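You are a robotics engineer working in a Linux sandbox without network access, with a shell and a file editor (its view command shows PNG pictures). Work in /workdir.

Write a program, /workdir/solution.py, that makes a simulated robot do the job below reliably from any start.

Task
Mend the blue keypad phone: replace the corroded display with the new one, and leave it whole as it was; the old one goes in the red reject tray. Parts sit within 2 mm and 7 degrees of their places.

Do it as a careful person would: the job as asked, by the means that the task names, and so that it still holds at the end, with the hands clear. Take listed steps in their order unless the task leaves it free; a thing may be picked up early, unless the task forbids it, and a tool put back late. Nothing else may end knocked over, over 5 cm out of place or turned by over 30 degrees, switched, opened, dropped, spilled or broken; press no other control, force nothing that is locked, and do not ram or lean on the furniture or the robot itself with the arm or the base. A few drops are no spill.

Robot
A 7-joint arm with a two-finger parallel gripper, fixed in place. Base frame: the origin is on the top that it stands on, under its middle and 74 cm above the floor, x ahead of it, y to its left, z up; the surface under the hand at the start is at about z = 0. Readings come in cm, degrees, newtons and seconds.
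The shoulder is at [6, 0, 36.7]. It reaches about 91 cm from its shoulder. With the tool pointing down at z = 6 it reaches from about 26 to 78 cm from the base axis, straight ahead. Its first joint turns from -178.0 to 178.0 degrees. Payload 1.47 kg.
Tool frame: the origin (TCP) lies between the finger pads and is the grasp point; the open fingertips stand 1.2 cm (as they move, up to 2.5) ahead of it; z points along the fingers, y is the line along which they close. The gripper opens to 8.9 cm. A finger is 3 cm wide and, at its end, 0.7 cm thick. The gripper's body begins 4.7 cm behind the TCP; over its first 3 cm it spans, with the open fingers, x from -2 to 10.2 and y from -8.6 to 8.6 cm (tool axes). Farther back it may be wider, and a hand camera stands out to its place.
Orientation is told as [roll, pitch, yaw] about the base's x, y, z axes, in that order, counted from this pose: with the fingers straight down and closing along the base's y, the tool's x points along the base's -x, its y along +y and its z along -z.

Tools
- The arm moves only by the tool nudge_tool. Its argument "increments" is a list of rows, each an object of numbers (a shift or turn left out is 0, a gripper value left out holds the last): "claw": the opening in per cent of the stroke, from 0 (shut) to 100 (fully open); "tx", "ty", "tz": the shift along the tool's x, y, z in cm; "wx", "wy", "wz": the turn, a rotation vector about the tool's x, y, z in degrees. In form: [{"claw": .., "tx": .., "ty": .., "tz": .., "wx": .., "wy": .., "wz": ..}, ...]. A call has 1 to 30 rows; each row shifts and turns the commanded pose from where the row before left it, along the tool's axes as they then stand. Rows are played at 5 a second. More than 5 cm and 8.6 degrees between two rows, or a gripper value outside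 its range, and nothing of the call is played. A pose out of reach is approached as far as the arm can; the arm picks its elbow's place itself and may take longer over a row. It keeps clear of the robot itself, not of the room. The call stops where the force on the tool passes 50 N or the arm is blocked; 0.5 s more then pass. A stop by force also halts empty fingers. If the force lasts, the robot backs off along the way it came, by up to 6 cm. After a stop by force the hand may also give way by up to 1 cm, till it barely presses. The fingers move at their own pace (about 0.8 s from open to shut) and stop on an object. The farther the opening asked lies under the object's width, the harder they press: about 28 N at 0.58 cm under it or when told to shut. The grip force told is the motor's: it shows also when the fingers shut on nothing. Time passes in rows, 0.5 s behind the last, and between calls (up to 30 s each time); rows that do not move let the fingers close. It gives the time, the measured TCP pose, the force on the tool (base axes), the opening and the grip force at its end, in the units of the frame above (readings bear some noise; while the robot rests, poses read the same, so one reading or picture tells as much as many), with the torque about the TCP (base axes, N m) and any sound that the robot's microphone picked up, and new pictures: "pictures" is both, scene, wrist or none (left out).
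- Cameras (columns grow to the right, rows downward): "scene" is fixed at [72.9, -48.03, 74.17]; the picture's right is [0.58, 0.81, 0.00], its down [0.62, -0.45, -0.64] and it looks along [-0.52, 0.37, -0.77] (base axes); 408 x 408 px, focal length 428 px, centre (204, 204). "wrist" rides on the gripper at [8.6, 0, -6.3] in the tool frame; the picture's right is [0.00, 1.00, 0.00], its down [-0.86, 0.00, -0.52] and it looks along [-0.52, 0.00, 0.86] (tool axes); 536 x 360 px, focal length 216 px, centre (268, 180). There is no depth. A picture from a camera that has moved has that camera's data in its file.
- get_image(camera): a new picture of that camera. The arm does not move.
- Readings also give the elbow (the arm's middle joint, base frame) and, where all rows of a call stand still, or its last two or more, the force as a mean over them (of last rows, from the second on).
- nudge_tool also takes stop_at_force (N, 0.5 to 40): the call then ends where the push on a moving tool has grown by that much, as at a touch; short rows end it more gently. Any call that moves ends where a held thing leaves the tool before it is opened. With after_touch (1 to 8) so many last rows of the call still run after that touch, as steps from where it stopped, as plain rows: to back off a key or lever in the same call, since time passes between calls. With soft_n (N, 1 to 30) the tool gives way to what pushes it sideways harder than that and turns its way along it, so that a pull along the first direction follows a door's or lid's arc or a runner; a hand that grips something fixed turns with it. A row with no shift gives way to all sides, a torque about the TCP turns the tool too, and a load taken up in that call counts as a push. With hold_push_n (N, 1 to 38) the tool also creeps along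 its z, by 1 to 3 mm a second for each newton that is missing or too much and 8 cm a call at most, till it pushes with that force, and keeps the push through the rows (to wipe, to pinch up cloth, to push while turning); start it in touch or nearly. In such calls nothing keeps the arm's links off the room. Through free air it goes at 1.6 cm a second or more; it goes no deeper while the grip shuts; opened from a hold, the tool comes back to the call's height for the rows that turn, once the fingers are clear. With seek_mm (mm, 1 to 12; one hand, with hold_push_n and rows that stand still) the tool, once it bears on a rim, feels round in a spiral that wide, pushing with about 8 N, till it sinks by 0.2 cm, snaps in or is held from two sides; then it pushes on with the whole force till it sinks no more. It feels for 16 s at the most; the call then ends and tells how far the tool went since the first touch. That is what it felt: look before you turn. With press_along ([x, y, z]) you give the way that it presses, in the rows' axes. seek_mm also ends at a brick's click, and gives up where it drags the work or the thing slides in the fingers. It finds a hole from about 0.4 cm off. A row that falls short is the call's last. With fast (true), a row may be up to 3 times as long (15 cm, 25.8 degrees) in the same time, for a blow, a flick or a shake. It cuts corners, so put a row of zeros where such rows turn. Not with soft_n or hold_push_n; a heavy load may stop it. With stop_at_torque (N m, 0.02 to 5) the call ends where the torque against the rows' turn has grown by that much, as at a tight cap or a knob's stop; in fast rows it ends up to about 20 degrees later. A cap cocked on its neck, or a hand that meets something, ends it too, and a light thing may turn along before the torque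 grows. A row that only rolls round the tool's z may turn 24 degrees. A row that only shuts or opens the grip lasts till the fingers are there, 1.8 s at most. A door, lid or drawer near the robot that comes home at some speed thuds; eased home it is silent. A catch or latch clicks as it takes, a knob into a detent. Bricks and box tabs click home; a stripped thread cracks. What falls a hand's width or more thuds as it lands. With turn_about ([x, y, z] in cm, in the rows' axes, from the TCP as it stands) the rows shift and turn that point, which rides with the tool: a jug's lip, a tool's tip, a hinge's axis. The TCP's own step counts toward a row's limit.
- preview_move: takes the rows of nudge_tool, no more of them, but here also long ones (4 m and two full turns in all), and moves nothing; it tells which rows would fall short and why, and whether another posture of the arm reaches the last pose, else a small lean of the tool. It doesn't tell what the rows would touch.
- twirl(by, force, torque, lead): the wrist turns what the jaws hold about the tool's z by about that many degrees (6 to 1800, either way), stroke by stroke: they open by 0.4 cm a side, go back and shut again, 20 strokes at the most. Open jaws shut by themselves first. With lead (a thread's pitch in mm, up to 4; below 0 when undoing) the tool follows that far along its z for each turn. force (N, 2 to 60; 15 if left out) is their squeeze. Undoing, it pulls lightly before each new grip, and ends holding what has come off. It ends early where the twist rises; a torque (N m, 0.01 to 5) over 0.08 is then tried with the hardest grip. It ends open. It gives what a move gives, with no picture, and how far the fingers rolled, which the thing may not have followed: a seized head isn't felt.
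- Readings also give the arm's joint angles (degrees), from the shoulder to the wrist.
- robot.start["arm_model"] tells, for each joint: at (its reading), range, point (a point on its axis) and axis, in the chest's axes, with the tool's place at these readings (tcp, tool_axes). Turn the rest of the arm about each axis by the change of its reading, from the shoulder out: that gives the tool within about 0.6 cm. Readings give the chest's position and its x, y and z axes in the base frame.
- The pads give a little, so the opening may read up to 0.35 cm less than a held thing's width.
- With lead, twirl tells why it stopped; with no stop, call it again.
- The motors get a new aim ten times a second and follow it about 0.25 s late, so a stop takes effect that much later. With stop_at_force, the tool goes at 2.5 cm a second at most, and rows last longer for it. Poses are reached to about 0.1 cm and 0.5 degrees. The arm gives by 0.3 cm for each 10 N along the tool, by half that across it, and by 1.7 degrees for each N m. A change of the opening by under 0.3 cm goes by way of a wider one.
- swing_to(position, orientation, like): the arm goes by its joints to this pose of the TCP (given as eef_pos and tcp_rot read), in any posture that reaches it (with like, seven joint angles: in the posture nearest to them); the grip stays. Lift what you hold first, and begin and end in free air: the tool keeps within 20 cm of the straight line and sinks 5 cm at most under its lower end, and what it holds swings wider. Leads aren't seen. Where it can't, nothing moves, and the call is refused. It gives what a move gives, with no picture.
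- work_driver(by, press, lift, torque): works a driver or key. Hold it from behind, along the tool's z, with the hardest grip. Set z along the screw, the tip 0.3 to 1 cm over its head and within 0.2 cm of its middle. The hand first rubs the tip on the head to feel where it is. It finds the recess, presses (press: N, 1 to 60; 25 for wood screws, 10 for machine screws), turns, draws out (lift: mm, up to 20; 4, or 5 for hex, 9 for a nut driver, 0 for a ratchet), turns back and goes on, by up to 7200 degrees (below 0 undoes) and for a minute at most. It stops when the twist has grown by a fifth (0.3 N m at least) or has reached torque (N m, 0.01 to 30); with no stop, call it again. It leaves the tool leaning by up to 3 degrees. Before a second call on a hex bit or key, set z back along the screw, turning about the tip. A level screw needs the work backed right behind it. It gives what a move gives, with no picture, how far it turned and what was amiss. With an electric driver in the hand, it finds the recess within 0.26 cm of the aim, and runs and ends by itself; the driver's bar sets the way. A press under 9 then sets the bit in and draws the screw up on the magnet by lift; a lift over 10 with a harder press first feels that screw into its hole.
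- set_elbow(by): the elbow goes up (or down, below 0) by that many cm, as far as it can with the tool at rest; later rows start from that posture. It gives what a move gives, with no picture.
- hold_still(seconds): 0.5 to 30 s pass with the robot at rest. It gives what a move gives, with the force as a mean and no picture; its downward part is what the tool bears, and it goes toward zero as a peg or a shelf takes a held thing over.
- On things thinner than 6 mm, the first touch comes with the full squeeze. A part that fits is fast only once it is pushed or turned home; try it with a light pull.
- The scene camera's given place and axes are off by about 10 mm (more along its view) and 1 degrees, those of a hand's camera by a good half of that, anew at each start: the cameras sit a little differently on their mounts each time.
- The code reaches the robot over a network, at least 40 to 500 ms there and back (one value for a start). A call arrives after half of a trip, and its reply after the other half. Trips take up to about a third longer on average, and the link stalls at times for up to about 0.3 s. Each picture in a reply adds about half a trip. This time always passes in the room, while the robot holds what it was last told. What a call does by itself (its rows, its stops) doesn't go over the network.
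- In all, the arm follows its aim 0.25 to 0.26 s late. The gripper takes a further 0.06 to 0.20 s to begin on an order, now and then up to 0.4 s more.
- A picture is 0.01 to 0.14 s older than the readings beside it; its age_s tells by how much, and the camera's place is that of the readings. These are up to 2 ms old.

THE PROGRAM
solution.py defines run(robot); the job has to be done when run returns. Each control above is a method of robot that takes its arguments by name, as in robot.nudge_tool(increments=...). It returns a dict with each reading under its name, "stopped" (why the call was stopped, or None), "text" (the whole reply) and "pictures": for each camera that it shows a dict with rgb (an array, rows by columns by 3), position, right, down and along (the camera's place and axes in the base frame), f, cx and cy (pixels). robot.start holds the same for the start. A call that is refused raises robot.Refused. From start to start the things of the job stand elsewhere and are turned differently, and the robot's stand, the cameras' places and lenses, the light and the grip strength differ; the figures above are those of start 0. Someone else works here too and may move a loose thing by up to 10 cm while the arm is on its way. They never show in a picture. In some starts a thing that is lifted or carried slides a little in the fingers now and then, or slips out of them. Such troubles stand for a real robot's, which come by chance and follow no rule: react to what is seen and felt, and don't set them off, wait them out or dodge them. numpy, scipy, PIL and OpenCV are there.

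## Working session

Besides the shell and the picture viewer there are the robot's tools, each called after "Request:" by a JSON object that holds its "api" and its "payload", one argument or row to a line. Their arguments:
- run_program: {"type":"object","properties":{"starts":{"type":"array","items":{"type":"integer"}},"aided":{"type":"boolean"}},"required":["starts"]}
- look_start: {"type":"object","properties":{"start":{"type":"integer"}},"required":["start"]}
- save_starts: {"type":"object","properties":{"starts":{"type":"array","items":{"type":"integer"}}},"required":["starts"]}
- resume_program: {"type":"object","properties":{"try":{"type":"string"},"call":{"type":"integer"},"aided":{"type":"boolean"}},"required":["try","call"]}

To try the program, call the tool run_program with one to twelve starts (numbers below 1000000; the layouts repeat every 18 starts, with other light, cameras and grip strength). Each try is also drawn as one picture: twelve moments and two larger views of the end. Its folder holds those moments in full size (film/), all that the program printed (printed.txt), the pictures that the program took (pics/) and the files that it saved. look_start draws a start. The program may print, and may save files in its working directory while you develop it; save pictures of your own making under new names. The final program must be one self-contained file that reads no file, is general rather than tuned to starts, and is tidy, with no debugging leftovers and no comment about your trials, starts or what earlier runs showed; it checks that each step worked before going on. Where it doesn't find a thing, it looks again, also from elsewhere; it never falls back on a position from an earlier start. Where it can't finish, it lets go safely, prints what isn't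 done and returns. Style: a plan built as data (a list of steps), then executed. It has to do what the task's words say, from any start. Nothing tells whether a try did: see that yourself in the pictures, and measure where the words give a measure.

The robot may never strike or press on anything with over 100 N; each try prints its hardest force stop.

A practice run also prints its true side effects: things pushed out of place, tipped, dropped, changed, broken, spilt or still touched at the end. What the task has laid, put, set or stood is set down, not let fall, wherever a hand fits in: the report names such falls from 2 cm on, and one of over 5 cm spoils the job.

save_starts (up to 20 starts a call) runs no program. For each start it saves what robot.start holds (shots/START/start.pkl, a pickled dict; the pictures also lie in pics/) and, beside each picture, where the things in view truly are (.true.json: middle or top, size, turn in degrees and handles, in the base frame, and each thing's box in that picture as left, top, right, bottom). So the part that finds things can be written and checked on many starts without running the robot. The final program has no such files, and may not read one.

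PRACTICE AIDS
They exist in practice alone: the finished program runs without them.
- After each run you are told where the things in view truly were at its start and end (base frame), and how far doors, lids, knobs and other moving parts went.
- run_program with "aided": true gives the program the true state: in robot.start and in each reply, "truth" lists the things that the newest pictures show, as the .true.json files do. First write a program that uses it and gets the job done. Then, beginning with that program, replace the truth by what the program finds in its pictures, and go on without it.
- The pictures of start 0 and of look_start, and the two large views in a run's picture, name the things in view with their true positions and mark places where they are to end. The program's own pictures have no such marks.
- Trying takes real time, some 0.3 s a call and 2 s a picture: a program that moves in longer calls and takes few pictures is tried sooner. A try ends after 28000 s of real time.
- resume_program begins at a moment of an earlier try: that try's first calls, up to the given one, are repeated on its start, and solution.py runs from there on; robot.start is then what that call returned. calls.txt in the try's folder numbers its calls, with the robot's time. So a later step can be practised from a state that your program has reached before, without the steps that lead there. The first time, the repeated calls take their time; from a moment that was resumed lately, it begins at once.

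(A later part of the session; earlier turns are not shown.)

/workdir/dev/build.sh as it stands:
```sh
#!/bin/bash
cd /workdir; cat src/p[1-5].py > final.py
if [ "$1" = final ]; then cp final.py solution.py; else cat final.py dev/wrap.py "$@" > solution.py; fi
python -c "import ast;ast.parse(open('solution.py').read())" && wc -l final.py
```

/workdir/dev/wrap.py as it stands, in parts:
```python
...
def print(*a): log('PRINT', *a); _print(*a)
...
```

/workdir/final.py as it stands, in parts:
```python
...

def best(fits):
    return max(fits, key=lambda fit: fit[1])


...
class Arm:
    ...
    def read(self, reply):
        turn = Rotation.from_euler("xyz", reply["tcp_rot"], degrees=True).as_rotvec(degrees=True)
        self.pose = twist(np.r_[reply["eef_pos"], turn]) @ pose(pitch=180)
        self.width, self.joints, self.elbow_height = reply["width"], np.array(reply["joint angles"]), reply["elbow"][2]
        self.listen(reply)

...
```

Request:
{"api": "run_program", "payload": {
  "starts": [115,123,125,127,128,129,130,131,132,133,134,135],
  "aided": true
}}

```text
start 115: the program ran to its end; ended at 57 s after 38 calls; force stops 0; side effects: none; picture: runs/053_start115/film.png
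truly, at the start (base frame, cm): new display middle [-2.7, -19.6, 1.6], turned 163.0 degrees; phone fascia middle [10.6, -24.7, 2.2], turned 135.0 degrees; grey inner housing middle [10.6, -24.7, 2.7], turned 135.0 degrees; blue battery cover middle [10.6, -24.7, 3.7], turned 135.0 degrees; tray top [27.5, -44.9, 0.4], turned 123.0 degrees; leaflet middle [0.2, -44.7, 13.3], turned 135.0 degrees; red reject tray middle [27.5, -44.9, 1.0], turned 123.0 degrees
truly, at the end (base frame, cm): new display middle [-2.7, -19.6, 1.6], turned 163.0 degrees; phone fascia middle [10.6, -24.7, 2.2], turned 135.0 degrees; grey inner housing middle [10.6, -24.7, 2.7], turned 135.0 degrees; blue battery cover middle [10.6, -24.7, 3.7], turned 135.0 degrees; tray top [27.5, -44.9, 0.4], turned 123.0 degrees; small parts board middle [-2.7, -19.6, 0.7], turned 163.0 degrees; leaflet middle [0.2, -44.7, 13.3], turned 135.0 degrees; red reject tray middle [27.5, -44.9, 1.0], turned 123.0 degrees
Done: find the phone.
Done: measure the phone and the room around it.
Traceback (most recent call last):
  File "solution.py", line 1725, in run
    try: _run(Spy(robot))
         ~~~~^^^^^^^^^^^^
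  File "solution.py", line 1645, in run
    mender.perform(step)
    ~~~~~~~~~~~~~~^^^^^^
  File "solution.py", line 1614, in perform
    return step.action(self, *step.arguments)
           ~~~~~~~~~~~^^^^^^^^^^^^^^^^^^^^^^^
  File "solution.py", line 1363, in locate
    self.find(getattr(self.bench, name))
    ~~~~~~~~~^^^^^^^^^^^^^^^^^^^^^^^^^^^
  File "solution.py", line 1293, in find
    if self.pin_down(thing, found, [first, second] if second else [first], spread):
       ~~~~~~~~~~~~~^^^^^^^^^^^^^^^^^^^^^^^^^^^^^^^^^^^^^^^^^^^^^^^^^^^^^^^^^^^^^^
  File "solution.py", line 1270, in pin_down
    frame, score = best_fit(track(thing.shape, frame, views, spread) for frame, _ in found)
                   ^^^^^^^^
NameError: name 'best_fit' is not defined

start 123: the program ran to its end; ended at 69 s after 49 calls; force stops 0; side effects: none; picture: runs/053_start123/film.png
truly, at the start (base frame, cm): new display middle [1.2, -18.1, 1.6], turned 132.0 degrees; phone fascia middle [17.7, -24.7, 2.2], turned 135.0 degrees; grey inner housing middle [17.7, -24.7, 2.7], turned 135.0 degrees; blue battery cover middle [17.7, -24.7, 3.7], turned 135.0 degrees; tray top [36.6, -41.1, 0.4], turned 151.0 degrees; red reject tray middle [36.6, -41.1, 1.0], turned 151.0 degrees; leaflet middle [1.9, -40.4, 13.3], turned 135.0 degrees
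truly, at the end (base frame, cm): new display middle [1.2, -18.1, 1.6], turned 132.0 degrees; phone fascia middle [17.7, -24.7, 2.2], turned 135.0 degrees; grey inner housing middle [17.7, -24.7, 2.7], turned 135.0 degrees; blue battery cover middle [17.7, -24.7, 3.7], turned 135.0 degrees; tray top [36.6, -41.1, 0.4], turned 151.0 degrees; small parts board middle [1.2, -18.1, 0.7], turned 132.0 degrees; leaflet middle [1.9, -40.4, 13.3], turned 135.0 degrees; red reject tray middle [36.6, -41.1, 1.0], turned 151.0 degrees
Done: find the phone.
Done: measure the phone and the room around it.
Traceback (most recent call last):
  File "solution.py", line 1725, in run
    try: _run(Spy(robot))
         ~~~~^^^^^^^^^^^^
  File "solution.py", line 1645, in run
    mender.perform(step)
    ~~~~~~~~~~~~~~^^^^^^
  File "solution.py", line 1614, in perform
    return step.action(self, *step.arguments)
           ~~~~~~~~~~~^^^^^^^^^^^^^^^^^^^^^^^
  File "solution.py", line 1363, in locate
    self.find(getattr(self.bench, name))
    ~~~~~~~~~^^^^^^^^^^^^^^^^^^^^^^^^^^^
  File "solution.py", line 1293, in find
    if self.pin_down(thing, found, [first, second] if second else [first], spread):
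       ~~~~~~~~~~~~~^^^^^^^^^^^^^^^^^^^^^^^^^^^^^^^^^^^^^^^^^^^^^^^^^^^^^^^^^^^^^^
  File "solution.py", line 1270, in pin_down
    frame, score = best_fit(track(thing.shape, frame, views, spread) for frame, _ in found)
                   ^^^^^^^^
NameError: name 'best_fit' is not defined

start 125: the program ran to its end; ended at 63 s after 35 calls; force stops 0; side effects: none; picture: runs/053_start125/film.png
truly, at the start (base frame, cm): new display middle [16.7, -5.6, 1.6], turned -141.0 degrees; grey inner housing middle [30.0, -5.0, 2.7], turned 180.0 degrees; blue battery cover middle [30.0, -5.0, 3.7], turned 180.0 degrees; tray top [52.8, 1.4, 0.4], turned -145.0 degrees; red reject tray middle [52.8, 1.4, 1.0], turned -145.0 degrees; leaflet middle [29.9, -27.0, 13.3], turned 179.0 degrees; small parts board middle [16.6, -5.6, 0.7], turned -141.0 degrees
truly, at the end (base frame, cm): new display middle [16.7, -5.6, 1.6], turned -141.0 degrees; phone fascia middle [30.0, -5.0, 2.2], turned 180.0 degrees; grey inner housing middle [30.0, -5.0, 2.7], turned 180.0 degrees; blue battery cover middle [30.0, -5.0, 3.7], turned 180.0 degrees; tray top [52.8, 1.4, 0.4], turned -145.0 degrees; small parts board middle [16.6, -5.6, 0.7], turned -141.0 degrees; leaflet middle [29.9, -27.0, 13.3], turned 179.0 degrees; red reject tray middle [52.8, 1.4, 1.0], turned -145.0 degrees
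Done: find the phone.
Done: measure the phone and the room around it.
Traceback (most recent call last):
  File "solution.py", line 1725, in run
    try: _run(Spy(robot))
         ~~~~^^^^^^^^^^^^
  File "solution.py", line 1645, in run
    mender.perform(step)
    ~~~~~~~~~~~~~~^^^^^^
  File "solution.py", line 1614, in perform
    return step.action(self, *step.arguments)
           ~~~~~~~~~~~^^^^^^^^^^^^^^^^^^^^^^^
  File "solution.py", line 1363, in locate
    self.find(getattr(self.bench, name))
    ~~~~~~~~~^^^^^^^^^^^^^^^^^^^^^^^^^^^
  File "solution.py", line 1293, in find
    if self.pin_down(thing, found, [first, second] if second else [first], spread):
       ~~~~~~~~~~~~~^^^^^^^^^^^^^^^^^^^^^^^^^^^^^^^^^^^^^^^^^^^^^^^^^^^^^^^^^^^^^^
  File "solution.py", line 1270, in pin_down
    frame, score = best_fit(track(thing.shape, frame, views, spread) for frame, _ in found)
                   ^^^^^^^^
NameError: name 'best_fit' is not defined

start 127: the program ran to its end; ended at 67 s after 45 calls; force stops 0; side effects: none; picture: runs/053_start127/film.png
truly, at the start (base frame, cm): new display middle [6.0, -16.9, 1.6], turned 163.0 degrees; phone fascia middle [17.7, -24.7, 2.2], turned 135.0 degrees; grey inner housing middle [17.7, -24.7, 2.7], turned 135.0 degrees; blue battery cover middle [17.7, -24.7, 3.7], turned 135.0 degrees; tray top [33.6, -44.7, 0.4], turned 114.0 degrees; leaflet middle [1.9, -40.6, 13.3], turned 135.0 degrees; red reject tray middle [33.6, -44.7, 1.0], turned 114.0 degrees; small parts board middle [6.0, -16.9, 0.7], turned 163.0 degrees
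truly, at the end (base frame, cm): new display middle [6.0, -16.9, 1.6], turned 163.0 degrees; phone fascia middle [17.7, -24.7, 2.2], turned 135.0 degrees; grey inner housing middle [17.7, -24.7, 2.7], turned 135.0 degrees; blue battery cover middle [17.7, -24.7, 3.7], turned 135.0 degrees; tray top [33.6, -44.7, 0.4], turned 114.0 degrees; small parts board middle [6.0, -16.9, 0.7], turned 163.0 degrees; leaflet middle [1.9, -40.6, 13.3], turned 135.0 degrees; red reject tray middle [33.6, -44.7, 1.0], turned 114.0 degrees
Done: find the phone.
Done: measure the phone and the room around it.
Traceback (most recent call last):
  File "solution.py", line 1725, in run
    try: _run(Spy(robot))
         ~~~~^^^^^^^^^^^^
  File "solution.py", line 1645, in run
    mender.perform(step)
    ~~~~~~~~~~~~~~^^^^^^
  File "solution.py", line 1614, in perform
    return step.action(self, *step.arguments)
           ~~~~~~~~~~~^^^^^^^^^^^^^^^^^^^^^^^
  File "solution.py", line 1363, in locate
    self.find(getattr(self.bench, name))
    ~~~~~~~~~^^^^^^^^^^^^^^^^^^^^^^^^^^^
  File "solution.py", line 1293, in find
    if self.pin_down(thing, found, [first, second] if second else [first], spread):
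       ~~~~~~~~~~~~~^^^^^^^^^^^^^^^^^^^^^^^^^^^^^^^^^^^^^^^^^^^^^^^^^^^^^^^^^^^^^^
  File "solution.py", line 1270, in pin_down
    frame, score = best_fit(track(thing.shape, frame, views, spread) for frame, _ in found)
                   ^^^^^^^^
NameError: name 'best_fit' is not defined

start 128: the program ran to its end; ended at 67 s after 38 calls; force stops 0; side effects: none; picture: runs/053_start128/film.png
truly, at the start (base frame, cm): new display middle [-7.5, -15.8, 1.6], turned 146.0 degrees; phone fascia middle [10.6, -24.7, 2.2], turned 135.0 degrees; grey inner housing middle [10.6, -24.7, 2.7], turned 135.0 degrees; blue battery cover middle [10.6, -24.7, 3.7], turned 135.0 degrees; tray top [23.9, -41.2, 0.4], turned 167.0 degrees; leaflet middle [-3.8, -41.8, 13.3], turned 135.0 degrees; red reject tray middle [23.9, -41.2, 1.0], turned 167.0 degrees; small parts board middle [-7.5, -15.8, 0.7], turned 146.0 degrees
truly, at the end (base frame, cm): new display middle [-7.5, -15.8, 1.6], turned 146.0 degrees; phone fascia middle [10.6, -24.7, 2.2], turned 135.0 degrees; grey inner housing middle [10.6, -24.7, 2.7], turned 135.0 degrees; blue battery cover middle [10.6, -24.7, 3.7], turned 135.0 degrees; tray top [23.9, -41.2, 0.4], turned 167.0 degrees; small parts board middle [-7.5, -15.8, 0.7], turned 146.0 degrees; leaflet middle [-3.8, -41.8, 13.3], turned 135.0 degrees; red reject tray middle [23.9, -41.2, 1.0], turned 167.0 degrees
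Done: find the phone.
Done: measure the phone and the room around it.
Traceback (most recent call last):
  File "solution.py", line 1725, in run
    try: _run(Spy(robot))
         ~~~~^^^^^^^^^^^^
  File "solution.py", line 1645, in run
    mender.perform(step)
    ~~~~~~~~~~~~~~^^^^^^
  File "solution.py", line 1614, in perform
    return step.action(self, *step.arguments)
           ~~~~~~~~~~~^^^^^^^^^^^^^^^^^^^^^^^
  File "solution.py", line 1363, in locate
    self.find(getattr(self.bench, name))
    ~~~~~~~~~^^^^^^^^^^^^^^^^^^^^^^^^^^^
  File "solution.py", line 1293, in find
    if self.pin_down(thing, found, [first, second] if second else [first], spread):
       ~~~~~~~~~~~~~^^^^^^^^^^^^^^^^^^^^^^^^^^^^^^^^^^^^^^^^^^^^^^^^^^^^^^^^^^^^^^
  File "solution.py", line 1270, in pin_down
    frame, score = best_fit(track(thing.shape, frame, views, spread) for frame, _ in found)
                   ^^^^^^^^
NameError: name 'best_fit' is not defined

start 129: the program ran to its end; ended at 65 s after 43 calls; force stops 0; side effects: none; picture: runs/053_start129/film.png
truly, at the start (base frame, cm): new display middle [-4.5, -16.7, 1.6], turned 120.0 degrees; phone fascia middle [10.6, -24.7, 2.2], turned 135.0 degrees; grey inner housing middle [10.6, -24.7, 2.7], turned 135.0 degrees; blue battery cover middle [10.6, -24.7, 3.7], turned 135.0 degrees; tray top [25.2, -35.2, 0.4], turned 106.0 degrees; leaflet middle [-4.4, -40.3, 13.3], turned 135.0 degrees; red reject tray middle [25.2, -35.2, 1.0], turned 106.0 degrees; small parts board middle [-4.5, -16.7, 0.7], turned 120.0 degrees
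truly, at the end (base frame, cm): new display middle [-4.5, -16.7, 1.6], turned 120.0 degrees; phone fascia middle [10.6, -24.7, 2.2], turned 135.0 degrees; grey inner housing middle [10.6, -24.7, 2.7], turned 135.0 degrees; blue battery cover middle [10.6, -24.7, 3.7], turned 135.0 degrees; tray top [25.2, -35.2, 0.4], turned 106.0 degrees; small parts board middle [-4.5, -16.7, 0.7], turned 120.0 degrees; leaflet middle [-4.4, -40.3, 13.3], turned 135.0 degrees; red reject tray middle [25.2, -35.2, 1.0], turned 106.0 degrees
Done: find the phone.
Done: measure the phone and the room around it.
Traceback (most recent call last):
  File "solution.py", line 1725, in run
    try: _run(Spy(robot))
         ~~~~^^^^^^^^^^^^
  File "solution.py", line 1645, in run
    mender.perform(step)
    ~~~~~~~~~~~~~~^^^^^^
  File "solution.py", line 1614, in perform
    return step.action(self, *step.arguments)
           ~~~~~~~~~~~^^^^^^^^^^^^^^^^^^^^^^^
  File "solution.py", line 1363, in locate
    self.find(getattr(self.bench, name))
    ~~~~~~~~~^^^^^^^^^^^^^^^^^^^^^^^^^^^
  File "solution.py", line 1293, in find
    if self.pin_down(thing, found, [first, second] if second else [first], spread):
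       ~~~~~~~~~~~~~^^^^^^^^^^^^^^^^^^^^^^^^^^^^^^^^^^^^^^^^^^^^^^^^^^^^^^^^^^^^^^
  File "solution.py", line 1270, in pin_down
    frame, score = best_fit(track(thing.shape, frame, views, spread) for frame, _ in found)
                   ^^^^^^^^
NameError: name 'best_fit' is not defined

start 130: the program ran to its end; ended at 82 s after 55 calls; force stops 0; side effects: none; picture: runs/053_start130/film.png
truly, at the start (base frame, cm): new display middle [7.0, -16.1, 1.6], turned 178.0 degrees; phone fascia middle [25.0, -10.0, 2.2], turned -180.0 degrees; grey inner housing middle [25.0, -10.0, 2.7], turned -180.0 degrees; blue battery cover middle [25.0, -10.0, 3.7], turned -180.0 degrees; tray top [49.4, -13.5, 0.4], turned 162.0 degrees; leaflet middle [25.7, -31.9, 13.3], turned 178.0 degrees; small parts board middle [7.0, -16.1, 0.7], turned 178.0 degrees
truly, at the end (base frame, cm): new display middle [7.0, -16.1, 1.6], turned 178.0 degrees; grey inner housing middle [25.0, -10.0, 2.7], turned -180.0 degrees; blue battery cover middle [25.0, -10.0, 3.7], turned -180.0 degrees; tray top [49.4, -13.5, 0.4], turned 162.0 degrees; small parts board middle [7.0, -16.1, 0.7], turned 178.0 degrees; leaflet middle [25.7, -31.9, 13.3], turned 178.0 degrees
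Done: find the phone.
Done: measure the phone and the room around it.
Traceback (most recent call last):
  File "solution.py", line 1725, in run
    try: _run(Spy(robot))
         ~~~~^^^^^^^^^^^^
  File "solution.py", line 1645, in run
    mender.perform(step)
    ~~~~~~~~~~~~~~^^^^^^
  File "solution.py", line 1614, in perform
    return step.action(self, *step.arguments)
           ~~~~~~~~~~~^^^^^^^^^^^^^^^^^^^^^^^
  File "solution.py", line 1363, in locate
    self.find(getattr(self.bench, name))
    ~~~~~~~~~^^^^^^^^^^^^^^^^^^^^^^^^^^^
  File "solution.py", line 1293, in find
    if self.pin_down(thing, found, [first, second] if second else [first], spread):
       ~~~~~~~~~~~~~^^^^^^^^^^^^^^^^^^^^^^^^^^^^^^^^^^^^^^^^^^^^^^^^^^^^^^^^^^^^^^
  File "solution.py", line 1270, in pin_down
    frame, score = best_fit(track(thing.shape, frame, views, spread) for frame, _ in found)
                   ^^^^^^^^
NameError: name 'best_fit' is not defined

start 131: the program ran to its end; ended at 54 s after 37 calls; force stops 0; side effects: none; picture: runs/053_start131/film.png
truly, at the start (base frame, cm): new display middle [-5.2, -16.7, 1.6], turned 108.0 degrees; phone fascia middle [10.6, -24.7, 2.2], turned 135.0 degrees; grey inner housing middle [10.6, -24.7, 2.7], turned 135.0 degrees; blue battery cover middle [10.6, -24.7, 3.7], turned 135.0 degrees; tray top [26.2, -40.6, 0.4], turned 173.0 degrees; red reject tray middle [26.2, -40.6, 1.0], turned 173.0 degrees; leaflet middle [-3.4, -41.3, 13.3], turned 136.0 degrees
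truly, at the end (base frame, cm): new display middle [-5.2, -16.7, 1.6], turned 108.0 degrees; phone fascia middle [10.6, -24.7, 2.2], turned 135.0 degrees; grey inner housing middle [10.6, -24.7, 2.7], turned 135.0 degrees; blue battery cover middle [10.6, -24.7, 3.7], turned 135.0 degrees; tray top [26.2, -40.6, 0.4], turned 173.0 degrees; small parts board middle [-5.2, -16.7, 0.7], turned 108.0 degrees; leaflet middle [-3.4, -41.3, 13.3], turned 136.0 degrees; red reject tray middle [26.2, -40.6, 1.0], turned 173.0 degrees
Done: find the phone.
Done: measure the phone and the room around it.
Traceback (most recent call last):
  File "solution.py", line 1725, in run
    try: _run(Spy(robot))
         ~~~~^^^^^^^^^^^^
  File "solution.py", line 1645, in run
    mender.perform(step)
    ~~~~~~~~~~~~~~^^^^^^
  File "solution.py", line 1614, in perform
    return step.action(self, *step.arguments)
           ~~~~~~~~~~~^^^^^^^^^^^^^^^^^^^^^^^
  File "solution.py", line 1363, in locate
    self.find(getattr(self.bench, name))
    ~~~~~~~~~^^^^^^^^^^^^^^^^^^^^^^^^^^^
  File "solution.py", line 1293, in find
    if self.pin_down(thing, found, [first, second] if second else [first], spread):
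       ~~~~~~~~~~~~~^^^^^^^^^^^^^^^^^^^^^^^^^^^^^^^^^^^^^^^^^^^^^^^^^^^^^^^^^^^^^^
  File "solution.py", line 1270, in pin_down
    frame, score = best_fit(track(thing.shape, frame, views, spread) for frame, _ in found)
                   ^^^^^^^^
NameError: name 'best_fit' is not defined

start 132: the program ran to its end; ended at 65 s after 45 calls; force stops 0; side effects: none; picture: runs/053_start132/film.png
truly, at the start (base frame, cm): new display middle [20.7, -2.5, 1.6], turned -123.0 degrees; phone fascia middle [24.7, 10.6, 2.2], turned -135.0 degrees; grey inner housing middle [24.7, 10.6, 2.7], turned -135.0 degrees; blue battery cover middle [24.7, 10.6, 3.7], turned -135.0 degrees; tray top [37.9, 19.9, 0.4], turned -143.0 degrees; red reject tray middle [37.9, 19.9, 1.0], turned -143.0 degrees; leaflet middle [40.6, -5.2, 13.3], turned -135.0 degrees; small parts board middle [20.7, -2.5, 0.7], turned -123.0 degrees
truly, at the end (base frame, cm): new display middle [20.7, -2.5, 1.6], turned -123.0 degrees; phone fascia middle [24.7, 10.6, 2.2], turned -135.0 degrees; grey inner housing middle [24.7, 10.6, 2.7], turned -135.0 degrees; blue battery cover middle [24.7, 10.6, 3.7], turned -135.0 degrees; tray top [37.9, 19.9, 0.4], turned -143.0 degrees; leaflet middle [40.6, -5.2, 13.3], turned -135.0 degrees; small parts board middle [20.7, -2.5, 0.7], turned -123.0 degrees; red reject tray middle [37.9, 19.9, 1.0], turned -143.0 degrees
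Done: find the phone.
Done: measure the phone and the room around it.
Traceback (most recent call last):
  File "solution.py", line 1725, in run
    try: _run(Spy(robot))
         ~~~~^^^^^^^^^^^^
  File "solution.py", line 1645, in run
    mender.perform(step)
    ~~~~~~~~~~~~~~^^^^^^
  File "solution.py", line 1614, in perform
    return step.action(self, *step.arguments)
           ~~~~~~~~~~~^^^^^^^^^^^^^^^^^^^^^^^
  File "solution.py", line 1363, in locate
    self.find(getattr(self.bench, name))
    ~~~~~~~~~^^^^^^^^^^^^^^^^^^^^^^^^^^^
  File "solution.py", line 1293, in find
    if self.pin_down(thing, found, [first, second] if second else [first], spread):
       ~~~~~~~~~~~~~^^^^^^^^^^^^^^^^^^^^^^^^^^^^^^^^^^^^^^^^^^^^^^^^^^^^^^^^^^^^^^
  File "solution.py", line 1270, in pin_down
    frame, score = best_fit(track(thing.shape, frame, views, spread) for frame, _ in found)
                   ^^^^^^^^
NameError: name 'best_fit' is not defined

start 133: the program ran to its end; ended at 51 s after 36 calls; force stops 0; side effects: none; picture: runs/053_start133/film.png
truly, at the start (base frame, cm): new display middle [-2.7, -19.6, 1.6], turned 163.0 degrees; phone fascia middle [10.6, -24.7, 2.2], turned 135.0 degrees; grey inner housing middle [10.6, -24.7, 2.7], turned 135.0 degrees; blue battery cover middle [10.6, -24.7, 3.7], turned 135.0 degrees; tray top [27.5, -44.9, 0.4], turned 123.0 degrees; leaflet middle [0.2, -44.7, 13.3], turned 135.0 degrees; small parts board middle [-2.7, -19.6, 0.7], turned 163.0 degrees; red reject tray middle [27.5, -44.9, 1.0], turned 123.0 degrees
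truly, at the end (base frame, cm): new display middle [-2.7, -19.6, 1.6], turned 163.0 degrees; phone fascia middle [10.6, -24.7, 2.2], turned 135.0 degrees; grey inner housing middle [10.6, -24.7, 2.7], turned 135.0 degrees; blue battery cover middle [10.6, -24.7, 3.7], turned 135.0 degrees; tray top [27.5, -44.9, 0.4], turned 123.0 degrees; small parts board middle [-2.7, -19.6, 0.7], turned 163.0 degrees; leaflet middle [0.2, -44.7, 13.3], turned 135.0 degrees; red reject tray middle [27.5, -44.9, 1.0], turned 123.0 degrees
Done: find the phone.
Done: measure the phone and the room around it.
Traceback (most recent call last):
  File "solution.py", line 1725, in run
    try: _run(Spy(robot))
         ~~~~^^^^^^^^^^^^
  File "solution.py", line 1645, in run
    mender.perform(step)
    ~~~~~~~~~~~~~~^^^^^^
  File "solution.py", line 1614, in perform
    return step.action(self, *step.arguments)
           ~~~~~~~~~~~^^^^^^^^^^^^^^^^^^^^^^^
  File "solution.py", line 1363, in locate
    self.find(getattr(self.bench, name))
    ~~~~~~~~~^^^^^^^^^^^^^^^^^^^^^^^^^^^
  File "solution.py", line 1293, in find
    if self.pin_down(thing, found, [first, second] if second else [first], spread):
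       ~~~~~~~~~~~~~^^^^^^^^^^^^^^^^^^^^^^^^^^^^^^^^^^^^^^^^^^^^^^^^^^^^^^^^^^^^^^
  File "solution.py", line 1270, in pin_down
    frame, score = best_fit(track(thing.shape, frame, views, spread) for frame, _ in found)
                   ^^^^^^^^
NameError: name 'best_fit' is not defined

start 134: the program ran to its end; ended at 59 s after 39 calls; force stops 0; side effects: none; picture: runs/053_start134/film.png
truly, at the start (base frame, cm): new display middle [6.2, -16.9, 1.6], turned 99.0 degrees; phone fascia middle [17.7, -24.7, 2.2], turned 135.0 degrees; grey inner housing middle [17.7, -24.7, 2.7], turned 135.0 degrees; blue battery cover middle [17.7, -24.7, 3.7], turned 135.0 degrees; tray top [28.2, -39.6, 0.4], turned 120.0 degrees; leaflet middle [3.2, -41.7, 13.3], turned 134.0 degrees; red reject tray middle [28.2, -39.6, 1.0], turned 120.0 degrees; small parts board middle [6.2, -16.9, 0.7], turned 99.0 degrees
truly, at the end (base frame, cm): new display middle [6.2, -16.9, 1.6], turned 99.0 degrees; grey inner housing middle [17.7, -24.7, 2.7], turned 135.0 degrees; blue battery cover middle [17.7, -24.7, 3.7], turned 135.0 degrees; tray top [28.2, -39.6, 0.4], turned 120.0 degrees; small parts board middle [6.2, -16.9, 0.7], turned 99.0 degrees; leaflet middle [3.2, -41.7, 13.3], turned 134.0 degrees; red reject tray middle [28.2, -39.6, 1.0], turned 120.0 degrees
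Done: find the phone.
Done: measure the phone and the room around it.
Traceback (most recent call last):
  File "solution.py", line 1725, in run
    try: _run(Spy(robot))
         ~~~~^^^^^^^^^^^^
  File "solution.py", line 1645, in run
    mender.perform(step)
    ~~~~~~~~~~~~~~^^^^^^
  File "solution.py", line 1614, in perform
    return step.action(self, *step.arguments)
           ~~~~~~~~~~~^^^^^^^^^^^^^^^^^^^^^^^
  File "solution.py", line 1363, in locate
    self.find(getattr(self.bench, name))
    ~~~~~~~~~^^^^^^^^^^^^^^^^^^^^^^^^^^^
  File "solution.py", line 1293, in find
    if self.pin_down(thing, found, [first, second] if second else [first], spread):
       ~~~~~~~~~~~~~^^^^^^^^^^^^^^^^^^^^^^^^^^^^^^^^^^^^^^^^^^^^^^^^^^^^^^^^^^^^^^
  File "solution.py", line 1270, in pin_down
    frame, score = best_fit(track(thing.shape, frame, views, spread) for frame, _ in found)
                   ^^^^^^^^
NameError: name 'best_fit' is not defined

start 135: the program ran to its end; ended at 87 s after 48 calls; force stops 0; side effects: none; picture: runs/053_start135/film.png
truly, at the start (base frame, cm): new display middle [24.3, -4.7, 1.6], turned -125.0 degrees; phone fascia middle [24.7, 17.7, 2.2], turned -135.0 degrees; grey inner housing middle [24.7, 17.7, 2.7], turned -135.0 degrees; blue battery cover middle [24.7, 17.7, 3.7], turned -135.0 degrees; tray top [34.0, 34.5, 0.4], turned -135.0 degrees; red reject tray middle [34.0, 34.5, 1.0], turned -135.0 degrees; leaflet middle [48.8, 11.6, 13.3], turned -134.0 degrees
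truly, at the end (base frame, cm): new display middle [24.3, -4.7, 1.6], turned -125.0 degrees; phone fascia middle [24.7, 17.7, 2.2], turned -135.0 degrees; grey inner housing middle [24.7, 17.7, 2.7], turned -135.0 degrees; blue battery cover middle [24.7, 17.7, 3.7], turned -135.0 degrees; tray top [34.0, 34.5, 0.4], turned -135.0 degrees; small parts board middle [24.3, -4.7, 0.7], turned -125.0 degrees; leaflet middle [48.8, 11.6, 13.3], turned -134.0 degrees; red reject tray middle [34.0, 34.5, 1.0], turned -135.0 degrees
Done: find the phone.
Done: measure the phone and the room around it.
Traceback (most recent call last):
  File "solution.py", line 1725, in run
    try: _run(Spy(robot))
         ~~~~^^^^^^^^^^^^
  File "solution.py", line 1645, in run
    mender.perform(step)
    ~~~~~~~~~~~~~~^^^^^^
  File "solution.py", line 1614, in perform
    return step.action(self, *step.arguments)
           ~~~~~~~~~~~^^^^^^^^^^^^^^^^^^^^^^^
  File "solution.py", line 1363, in locate
    self.find(getattr(self.bench, name))
    ~~~~~~~~~^^^^^^^^^^^^^^^^^^^^^^^^^^^
  File "solution.py", line 1293, in find
    if self.pin_down(thing, found, [first, second] if second else [first], spread):
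       ~~~~~~~~~~~~~^^^^^^^^^^^^^^^^^^^^^^^^^^^^^^^^^^^^^^^^^^^^^^^^^^^^^^^^^^^^^^
  File "solution.py", line 1270, in pin_down
    frame, score = best_fit(track(thing.shape, frame, views, spread) for frame, _ in found)
                   ^^^^^^^^
NameError: name 'best_fit' is not defined
```

```bash
cd /workdir; sed -i 's/^def best(fits)/def best_fit(fits)/' src/p2.py; cat > dev/lint.py <<'EOF'
import ast,sys,builtins,re,symtable
src=open('/workdir/final.py').read(); ns={}; exec(compile(src,'final','exec'),ns)
def walk(t):
    for s in t.get_symbols():
        if s.is_referenced() and s.is_global() and s.get_name() not in ns and not hasattr(builtins,s.get_name()): print('UNDEFINED',s.get_name(),t.get_name())
    for c in t.get_children(): walk(c)
walk(symtable.symtable(src,'f','exec'))
tree=ast.parse(src); defs=[n.name for n in ast.walk(tree) if isinstance(n,(ast.FunctionDef,ast.ClassDef))]+[k for k in ns if k.isupper()]
for d in set(defs):
    if len(re.findall(r'\b'+d+r'\b',src))<2 and d not in('run',): print('UNUSED',d)
attrs={n.attr for n in ast.walk(tree) if isinstance(n,ast.Attribute) and isinstance(n.ctx,ast.Store)}|set(defs)|{'base','exact','REST'}
for n in ast.walk(tree):
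    if isinstance(n,ast.Attribute) and isinstance(n.value,ast.Name) and n.value.id in('self','arm','bench','view') and n.attr not in attrs: print('ATTR?',n.value.id,n.attr,n.lineno)
for i,l in enumerate(src.split('\n')):
    if len(l)>120: print('LONG',i+1)
EOF
echo 'python dev/lint.py' >> dev/build.sh; dev/build.sh
```

```text
1650 final.py
UNDEFINED a top
UNDEFINED b top
UNDEFINED x0 top
UNDEFINED x1 top
UNDEFINED y0 top
UNDEFINED y1 top
UNDEFINED x top
UNDEFINED y top
UNDEFINED guide top
UNDEFINED lean top
UNDEFINED width top
UNDEFINED endwise top
UNDEFINED rank top
UNDEFINED tip top
UNDEFINED skew top
```

```bash
cd /workdir; sed -i "s/if s.is_referenced() and s.is_global()/if t.get_name()!='top' and s.is_referenced() and s.is_global()/" dev/lint.py; dev/build.sh
```

```text
1650 final.py
```

Request:
{"api": "run_program", "payload": {
  "starts": [115,123,125,127,128,129,130,131,132,133,134,135],
  "aided": true
}}

```text
start 115: the program ran to its end; ended at 456 s after 383 calls; force stops 0; side effects: none; picture: runs/054_start115/film.png
truly, at the start (base frame, cm): new display middle [-2.7, -19.6, 1.6], turned 163.0 degrees; phone fascia middle [10.6, -24.7, 2.2], turned 135.0 degrees; grey inner housing middle [10.6, -24.7, 2.7], turned 135.0 degrees; blue battery cover middle [10.6, -24.7, 3.7], turned 135.0 degrees; tray top [27.5, -44.9, 0.4], turned 123.0 degrees; leaflet middle [0.2, -44.7, 13.3], turned 135.0 degrees; red reject tray middle [27.5, -44.9, 1.0], turned 123.0 degrees
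truly, at the end (base frame, cm): phone fascia middle [10.6, -24.7, 2.2], turned 135.0 degrees; grey inner housing middle [10.6, -24.7, 2.7], turned 135.0 degrees; blue battery cover middle [10.6, -24.7, 3.7], turned 135.0 degrees; corroded display middle [27.6, -44.9, 0.7], turned 123.0 degrees; tray top [27.5, -44.8, 0.4], turned 123.0 degrees; leaflet middle [0.2, -44.7, 13.3], turned 135.0 degrees; small parts board middle [-2.7, -19.6, 0.7], turned 163.0 degrees; red reject tray middle [27.5, -44.8, 1.0], turned 123.0 degrees
Done: find the phone.
Done: measure the phone and the room around it.
Done: find the new display.
Done: find the reject tray.
Done: take off the battery cover.
Done: take out the inner housing with the battery.
Done: lift out the circuit board.
Done: put the corroded display in the reject tray.
Done: seat the new display.
Done: put the circuit board back on its pins.
Done: snap the inner housing back.
Done: snap the battery cover back.
Done: move the hand clear.

start 123: the program ran to its end; ended at 375 s after 283 calls; force stops 0; side effects: none; picture: runs/054_start123/film.png
truly, at the start (base frame, cm): new display middle [1.2, -18.1, 1.6], turned 132.0 degrees; phone fascia middle [17.7, -24.7, 2.2], turned 135.0 degrees; grey inner housing middle [17.7, -24.7, 2.7], turned 135.0 degrees; blue battery cover middle [17.7, -24.7, 3.7], turned 135.0 degrees; tray top [36.6, -41.1, 0.4], turned 151.0 degrees; red reject tray middle [36.6, -41.1, 1.0], turned 151.0 degrees; leaflet middle [1.9, -40.4, 13.3], turned 135.0 degrees
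truly, at the end (base frame, cm): grey inner housing middle [17.7, -24.7, 2.7], turned 135.0 degrees; blue battery cover middle [17.7, -24.7, 3.7], turned 135.0 degrees; corroded display middle [36.5, -41.1, 0.7], turned 122.0 degrees; tray top [36.6, -41.1, 0.4], turned 151.0 degrees; leaflet middle [1.9, -40.4, 13.3], turned 135.0 degrees; small parts board middle [1.2, -18.1, 0.7], turned 132.0 degrees; red reject tray middle [36.6, -41.1, 1.0], turned 151.0 degrees
Done: find the phone.
Done: measure the phone and the room around it.
Done: find the new display.
Done: find the reject tray.
Done: take off the battery cover.
Done: take out the inner housing with the battery.
Done: lift out the circuit board.
Done: put the corroded display in the reject tray.
Done: seat the new display.
Done: put the circuit board back on its pins.
Done: snap the inner housing back.
Trying again: the battery cover is not where it was.
Done: snap the battery cover back.
Done: move the hand clear.

start 125: the program ran to its end; ended at 416 s after 280 calls; force stops 0; side effects: none; picture: runs/054_start125/film.png
truly, at the start (base frame, cm): new display middle [16.7, -5.6, 1.6], turned -141.0 degrees; grey inner housing middle [30.0, -5.0, 2.7], turned 180.0 degrees; blue battery cover middle [30.0, -5.0, 3.7], turned 180.0 degrees; tray top [52.8, 1.4, 0.4], turned -145.0 degrees; red reject tray middle [52.8, 1.4, 1.0], turned -145.0 degrees; leaflet middle [29.9, -27.0, 13.3], turned 179.0 degrees; small parts board middle [16.6, -5.6, 0.7], turned -141.0 degrees
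truly, at the end (base frame, cm): grey inner housing middle [30.0, -5.0, 2.7], turned -180.0 degrees; blue battery cover middle [30.0, -5.0, 3.7], turned 180.0 degrees; corroded display middle [52.9, 1.5, 0.7], turned -175.0 degrees; tray top [52.8, 1.4, 0.4], turned -145.0 degrees; leaflet middle [29.9, -27.0, 13.3], turned 179.0 degrees; small parts board middle [16.6, -5.6, 0.7], turned -141.0 degrees; red reject tray middle [52.8, 1.4, 1.0], turned -145.0 degrees
Done: find the phone.
Done: measure the phone and the room around it.
Done: find the new display.
Done: find the reject tray.
Done: take off the battery cover.
Done: take out the inner housing with the battery.
Done: lift out the circuit board.
Done: put the corroded display in the reject tray.
Done: seat the new display.
Done: put the circuit board back on its pins.
Done: snap the inner housing back.
Done: snap the battery cover back.
Done: move the hand clear.

start 127: the program ran to its end; ended at 377 s after 288 calls; force stops 0; side effects: none; picture: runs/054_start127/film.png
truly, at the start (base frame, cm): new display middle [6.0, -16.9, 1.6], turned 163.0 degrees; phone fascia middle [17.7, -24.7, 2.2], turned 135.0 degrees; grey inner housing middle [17.7, -24.7, 2.7], turned 135.0 degrees; blue battery cover middle [17.7, -24.7, 3.7], turned 135.0 degrees; tray top [33.6, -44.7, 0.4], turned 114.0 degrees; leaflet middle [1.9, -40.6, 13.3], turned 135.0 degrees; red reject tray middle [33.6, -44.7, 1.0], turned 114.0 degrees; small parts board middle [6.0, -16.9, 0.7], turned 163.0 degrees
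truly, at the end (base frame, cm): grey inner housing middle [17.7, -24.7, 2.7], turned 135.0 degrees; blue battery cover middle [17.7, -24.7, 3.7], turned 135.0 degrees; corroded display middle [33.6, -44.7, 0.7], turned 145.0 degrees; tray top [33.6, -44.7, 0.4], turned 114.0 degrees; small parts board middle [6.0, -16.9, 0.7], turned 163.0 degrees; leaflet middle [1.9, -40.6, 13.3], turned 135.0 degrees; red reject tray middle [33.6, -44.7, 1.0], turned 114.0 degrees
Done: find the phone.
Done: measure the phone and the room around it.
Done: find the new display.
Done: find the reject tray.
Done: take off the battery cover.
Done: take out the inner housing with the battery.
Done: lift out the circuit board.
Done: put the corroded display in the reject tray.
Done: seat the new display.
Done: put the circuit board back on its pins.
Done: snap the inner housing back.
Done: snap the battery cover back.
Done: move the hand clear.

start 128: the program ran to its end; ended at 462 s after 278 calls; force stops 0; side effects: none; picture: runs/054_start128/film.png
truly, at the start (base frame, cm): new display middle [-7.5, -15.8, 1.6], turned 146.0 degrees; phone fascia middle [10.6, -24.7, 2.2], turned 135.0 degrees; grey inner housing middle [10.6, -24.7, 2.7], turned 135.0 degrees; blue battery cover middle [10.6, -24.7, 3.7], turned 135.0 degrees; tray top [23.9, -41.2, 0.4], turned 167.0 degrees; leaflet middle [-3.8, -41.8, 13.3], turned 135.0 degrees; red reject tray middle [23.9, -41.2, 1.0], turned 167.0 degrees; small parts board middle [-7.5, -15.8, 0.7], turned 146.0 degrees
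truly, at the end (base frame, cm): phone fascia middle [10.6, -24.7, 2.2], turned 135.0 degrees; grey inner housing middle [10.6, -24.7, 2.7], turned 135.0 degrees; blue battery cover middle [10.6, -24.7, 3.7], turned 135.0 degrees; corroded display middle [23.9, -41.2, 0.7], turned 136.0 degrees; tray top [23.9, -41.2, 0.4], turned 167.0 degrees; leaflet middle [-3.8, -41.8, 13.3], turned 135.0 degrees; red reject tray middle [23.9, -41.2, 1.0], turned 167.0 degrees; small parts board middle [-7.5, -15.8, 0.7], turned 146.0 degrees
Done: find the phone.
Done: measure the phone and the room around it.
Done: find the new display.
Done: find the reject tray.
Done: take off the battery cover.
Done: take out the inner housing with the battery.
Done: lift out the circuit board.
Done: put the corroded display in the reject tray.
Done: seat the new display.
Done: put the circuit board back on its pins.
Done: snap the inner housing back.
Done: snap the battery cover back.
Done: move the hand clear.

start 129: the program ran to its end; ended at 370 s after 266 calls; force stops 0; side effects: none; picture: runs/054_start129/film.png
truly, at the start (base frame, cm): new display middle [-4.5, -16.7, 1.6], turned 120.0 degrees; phone fascia middle [10.6, -24.7, 2.2], turned 135.0 degrees; grey inner housing middle [10.6, -24.7, 2.7], turned 135.0 degrees; blue battery cover middle [10.6, -24.7, 3.7], turned 135.0 degrees; tray top [25.2, -35.2, 0.4], turned 106.0 degrees; leaflet middle [-4.4, -40.3, 13.3], turned 135.0 degrees; red reject tray middle [25.2, -35.2, 1.0], turned 106.0 degrees; small parts board middle [-4.5, -16.7, 0.7], turned 120.0 degrees
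truly, at the end (base frame, cm): phone fascia middle [10.6, -24.7, 2.2], turned 135.0 degrees; grey inner housing middle [10.6, -24.7, 2.7], turned 135.0 degrees; blue battery cover middle [10.6, -24.7, 3.7], turned 135.0 degrees; corroded display middle [25.1, -35.3, 0.7], turned 137.0 degrees; tray top [25.2, -35.2, 0.4], turned 106.0 degrees; leaflet middle [-4.4, -40.3, 13.3], turned 135.0 degrees; red reject tray middle [25.2, -35.2, 1.0], turned 106.0 degrees; small parts board middle [-4.5, -16.7, 0.7], turned 120.0 degrees
Done: find the phone.
Done: measure the phone and the room around it.
Done: find the new display.
Done: find the reject tray.
Done: take off the battery cover.
Done: take out the inner housing with the battery.
Done: lift out the circuit board.
Done: put the corroded display in the reject tray.
Done: seat the new display.
Done: put the circuit board back on its pins.
Done: snap the inner housing back.
Done: snap the battery cover back.
Done: move the hand clear.

start 130: the program ran to its end; ended at 422 s after 303 calls; force stops 0; side effects: none; picture: runs/054_start130/film.png
truly, at the start (base frame, cm): new display middle [7.0, -16.1, 1.6], turned 178.0 degrees; phone fascia middle [25.0, -10.0, 2.2], turned -180.0 degrees; grey inner housing middle [25.0, -10.0, 2.7], turned -180.0 degrees; blue battery cover middle [25.0, -10.0, 3.7], turned -180.0 degrees; tray top [49.4, -13.5, 0.4], turned 162.0 degrees; leaflet middle [25.7, -31.9, 13.3], turned 178.0 degrees; small parts board middle [7.0, -16.1, 0.7], turned 178.0 degrees
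truly, at the end (base frame, cm): phone fascia middle [25.0, -10.0, 2.2], turned -180.0 degrees; grey inner housing middle [25.0, -10.0, 2.7], turned 180.0 degrees; blue battery cover middle [25.0, -10.0, 3.7], turned 179.0 degrees; corroded display middle [49.6, -13.6, 0.7], turned -168.0 degrees; tray top [49.5, -13.5, 0.4], turned 162.0 degrees; leaflet middle [25.7, -31.9, 13.3], turned 178.0 degrees; red reject tray middle [49.5, -13.5, 1.0], turned 162.0 degrees; small parts board middle [7.0, -16.1, 0.7], turned 178.0 degrees
Done: find the phone.
Done: measure the phone and the room around it.
Done: find the new display.
Done: find the reject tray.
Done: take off the battery cover.
Done: take out the inner housing with the battery.
Done: lift out the circuit board.
Done: put the corroded display in the reject tray.
Done: seat the new display.
Done: put the circuit board back on its pins.
Done: snap the inner housing back.
Done: snap the battery cover back.
Done: move the hand clear.

start 131: the program ran to its end; ended at 354 s after 267 calls; force stops 0; side effects: none; picture: runs/054_start131/film.png
truly, at the start (base frame, cm): new display middle [-5.2, -16.7, 1.6], turned 108.0 degrees; phone fascia middle [10.6, -24.7, 2.2], turned 135.0 degrees; grey inner housing middle [10.6, -24.7, 2.7], turned 135.0 degrees; blue battery cover middle [10.6, -24.7, 3.7], turned 135.0 degrees; tray top [26.2, -40.6, 0.4], turned 173.0 degrees; red reject tray middle [26.2, -40.6, 1.0], turned 173.0 degrees; leaflet middle [-3.4, -41.3, 13.3], turned 136.0 degrees
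truly, at the end (base frame, cm): phone fascia middle [10.6, -24.7, 2.2], turned 135.0 degrees; grey inner housing middle [10.6, -24.7, 2.7], turned 135.0 degrees; blue battery cover middle [10.6, -24.7, 3.7], turned 135.0 degrees; corroded display middle [26.2, -40.6, 0.7], turned 144.0 degrees; tray top [26.2, -40.6, 0.4], turned 173.0 degrees; leaflet middle [-3.4, -41.3, 13.3], turned 136.0 degrees; small parts board middle [-5.2, -16.7, 0.7], turned 108.0 degrees; red reject tray middle [26.2, -40.6, 1.0], turned 173.0 degrees
Done: find the phone.
Done: measure the phone and the room around it.
Done: find the new display.
Done: find the reject tray.
Done: take off the battery cover.
Done: take out the inner housing with the battery.
Done: lift out the circuit board.
Done: put the corroded display in the reject tray.
Done: seat the new display.
Done: put the circuit board back on its pins.
Done: snap the inner housing back.
Done: snap the battery cover back.
Done: move the hand clear.

start 132: the program ran to its end; ended at 364 s after 267 calls; force stops 0; side effects: none; picture: runs/054_start132/film.png
truly, at the start (base frame, cm): new display middle [20.7, -2.5, 1.6], turned -123.0 degrees; phone fascia middle [24.7, 10.6, 2.2], turned -135.0 degrees; grey inner housing middle [24.7, 10.6, 2.7], turned -135.0 degrees; blue battery cover middle [24.7, 10.6, 3.7], turned -135.0 degrees; tray top [37.9, 19.9, 0.4], turned -143.0 degrees; red reject tray middle [37.9, 19.9, 1.0], turned -143.0 degrees; leaflet middle [40.6, -5.2, 13.3], turned -135.0 degrees; small parts board middle [20.7, -2.5, 0.7], turned -123.0 degrees
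truly, at the end (base frame, cm): phone fascia middle [24.7, 10.6, 2.2], turned -135.0 degrees; grey inner housing middle [24.7, 10.6, 2.7], turned -135.0 degrees; blue battery cover middle [24.7, 10.6, 3.7], turned -135.0 degrees; corroded display middle [37.9, 19.9, 0.7], turned -143.0 degrees; tray top [38.0, 19.9, 0.4], turned -143.0 degrees; red reject tray middle [38.0, 19.9, 1.0], turned -143.0 degrees; leaflet middle [40.6, -5.2, 13.3], turned -135.0 degrees; small parts board middle [20.7, -2.5, 0.7], turned -123.0 degrees
Done: find the phone.
Done: measure the phone and the room around it.
Done: find the new display.
Done: find the reject tray.
Done: take off the battery cover.
Done: take out the inner housing with the battery.
Done: lift out the circuit board.
Done: put the corroded display in the reject tray.
Done: seat the new display.
Done: put the circuit board back on its pins.
Done: snap the inner housing back.
Done: snap the battery cover back.
Done: move the hand clear.

start 133: the program ran to its end; ended at 461 s after 425 calls; force stops 0; side effects: none; picture: runs/054_start133/film.png
truly, at the start (base frame, cm): new display middle [-2.7, -19.6, 1.6], turned 163.0 degrees; phone fascia middle [10.6, -24.7, 2.2], turned 135.0 degrees; grey inner housing middle [10.6, -24.7, 2.7], turned 135.0 degrees; blue battery cover middle [10.6, -24.7, 3.7], turned 135.0 degrees; tray top [27.5, -44.9, 0.4], turned 123.0 degrees; leaflet middle [0.2, -44.7, 13.3], turned 135.0 degrees; small parts board middle [-2.7, -19.6, 0.7], turned 163.0 degrees; red reject tray middle [27.5, -44.9, 1.0], turned 123.0 degrees
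truly, at the end (base frame, cm): phone fascia middle [10.6, -24.7, 2.2], turned 135.0 degrees; grey inner housing middle [10.6, -24.7, 2.7], turned 135.0 degrees; blue battery cover middle [10.6, -24.7, 3.7], turned 135.0 degrees; corroded display middle [27.5, -44.8, 0.7], turned 122.0 degrees; tray top [27.5, -44.9, 0.4], turned 123.0 degrees; leaflet middle [0.2, -44.7, 13.3], turned 135.0 degrees; small parts board middle [-2.7, -19.6, 0.7], turned 163.0 degrees; red reject tray middle [27.5, -44.9, 1.0], turned 123.0 degrees
Done: find the phone.
Done: measure the phone and the room around it.
Done: find the new display.
Done: find the reject tray.
Done: take off the battery cover.
Done: take out the inner housing with the battery.
Done: lift out the circuit board.
Done: put the corroded display in the reject tray.
Trying again: the fingers did not get down beside the new display.
Trying again: the part slipped out of the fingers.
Done: seat the new display.
Done: put the circuit board back on its pins.
Done: snap the inner housing back.
Done: snap the battery cover back.
Done: move the hand clear.

start 134: the program ran to its end; ended at 354 s after 264 calls; force stops 0; side effects: none; picture: runs/054_start134/film.png
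truly, at the start (base frame, cm): new display middle [6.2, -16.9, 1.6], turned 99.0 degrees; phone fascia middle [17.7, -24.7, 2.2], turned 135.0 degrees; grey inner housing middle [17.7, -24.7, 2.7], turned 135.0 degrees; blue battery cover middle [17.7, -24.7, 3.7], turned 135.0 degrees; tray top [28.2, -39.6, 0.4], turned 120.0 degrees; leaflet middle [3.2, -41.7, 13.3], turned 134.0 degrees; red reject tray middle [28.2, -39.6, 1.0], turned 120.0 degrees; small parts board middle [6.2, -16.9, 0.7], turned 99.0 degrees
truly, at the end (base frame, cm): grey inner housing middle [17.7, -24.7, 2.7], turned 135.0 degrees; blue battery cover middle [17.7, -24.7, 3.7], turned 135.0 degrees; corroded display middle [28.3, -39.7, 0.7], turned 150.0 degrees; tray top [28.2, -39.6, 0.4], turned 120.0 degrees; small parts board middle [6.2, -16.9, 0.7], turned 99.0 degrees; leaflet middle [3.2, -41.7, 13.3], turned 134.0 degrees; red reject tray middle [28.2, -39.6, 1.0], turned 120.0 degrees
Done: find the phone.
Done: measure the phone and the room around it.
Done: find the new display.
Done: find the reject tray.
Done: take off the battery cover.
Done: take out the inner housing with the battery.
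Done: lift out the circuit board.
Done: put the corroded display in the reject tray.
Done: seat the new display.
Done: put the circuit board back on its pins.
Done: snap the inner housing back.
Done: snap the battery cover back.
Done: move the hand clear.

start 135: the program ran to its end; ended at 765 s after 425 calls; force stops 0; side effects: none; picture: runs/054_start135/film.png
truly, at the start (base frame, cm): new display middle [24.3, -4.7, 1.6], turned -125.0 degrees; phone fascia middle [24.7, 17.7, 2.2], turned -135.0 degrees; grey inner housing middle [24.7, 17.7, 2.7], turned -135.0 degrees; blue battery cover middle [24.7, 17.7, 3.7], turned -135.0 degrees; tray top [34.0, 34.5, 0.4], turned -135.0 degrees; red reject tray middle [34.0, 34.5, 1.0], turned -135.0 degrees; leaflet middle [48.8, 11.6, 13.3], turned -134.0 degrees
truly, at the end (base frame, cm): phone fascia middle [24.7, 17.7, 2.2], turned -135.0 degrees; grey inner housing middle [24.7, 17.7, 2.7], turned -135.0 degrees; blue battery cover middle [24.7, 17.7, 3.7], turned -135.0 degrees; corroded display middle [34.0, 34.4, 0.7], turned -135.0 degrees; tray top [34.0, 34.5, 0.4], turned -135.0 degrees; red reject tray middle [34.0, 34.5, 1.0], turned -135.0 degrees; leaflet middle [48.8, 11.6, 13.3], turned -134.0 degrees; small parts board middle [24.3, -4.7, 0.7], turned -125.0 degrees
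Done: find the phone.
Done: measure the phone and the room around it.
Done: find the new display.
Done: find the reject tray.
Done: take off the battery cover.
Done: take out the inner housing with the battery.
Done: lift out the circuit board.
Done: put the corroded display in the reject tray.
Trying again: the hand did not get where it was sent.
Trying again: the hand did not get where it was sent.
Trying again: the part slipped out of the fingers.
Done: seat the new display.
Done: put the circuit board back on its pins.
Done: snap the inner housing back.
Trying again: the part slipped out of the fingers.
Done: snap the battery cover back.
Done: move the hand clear.
```

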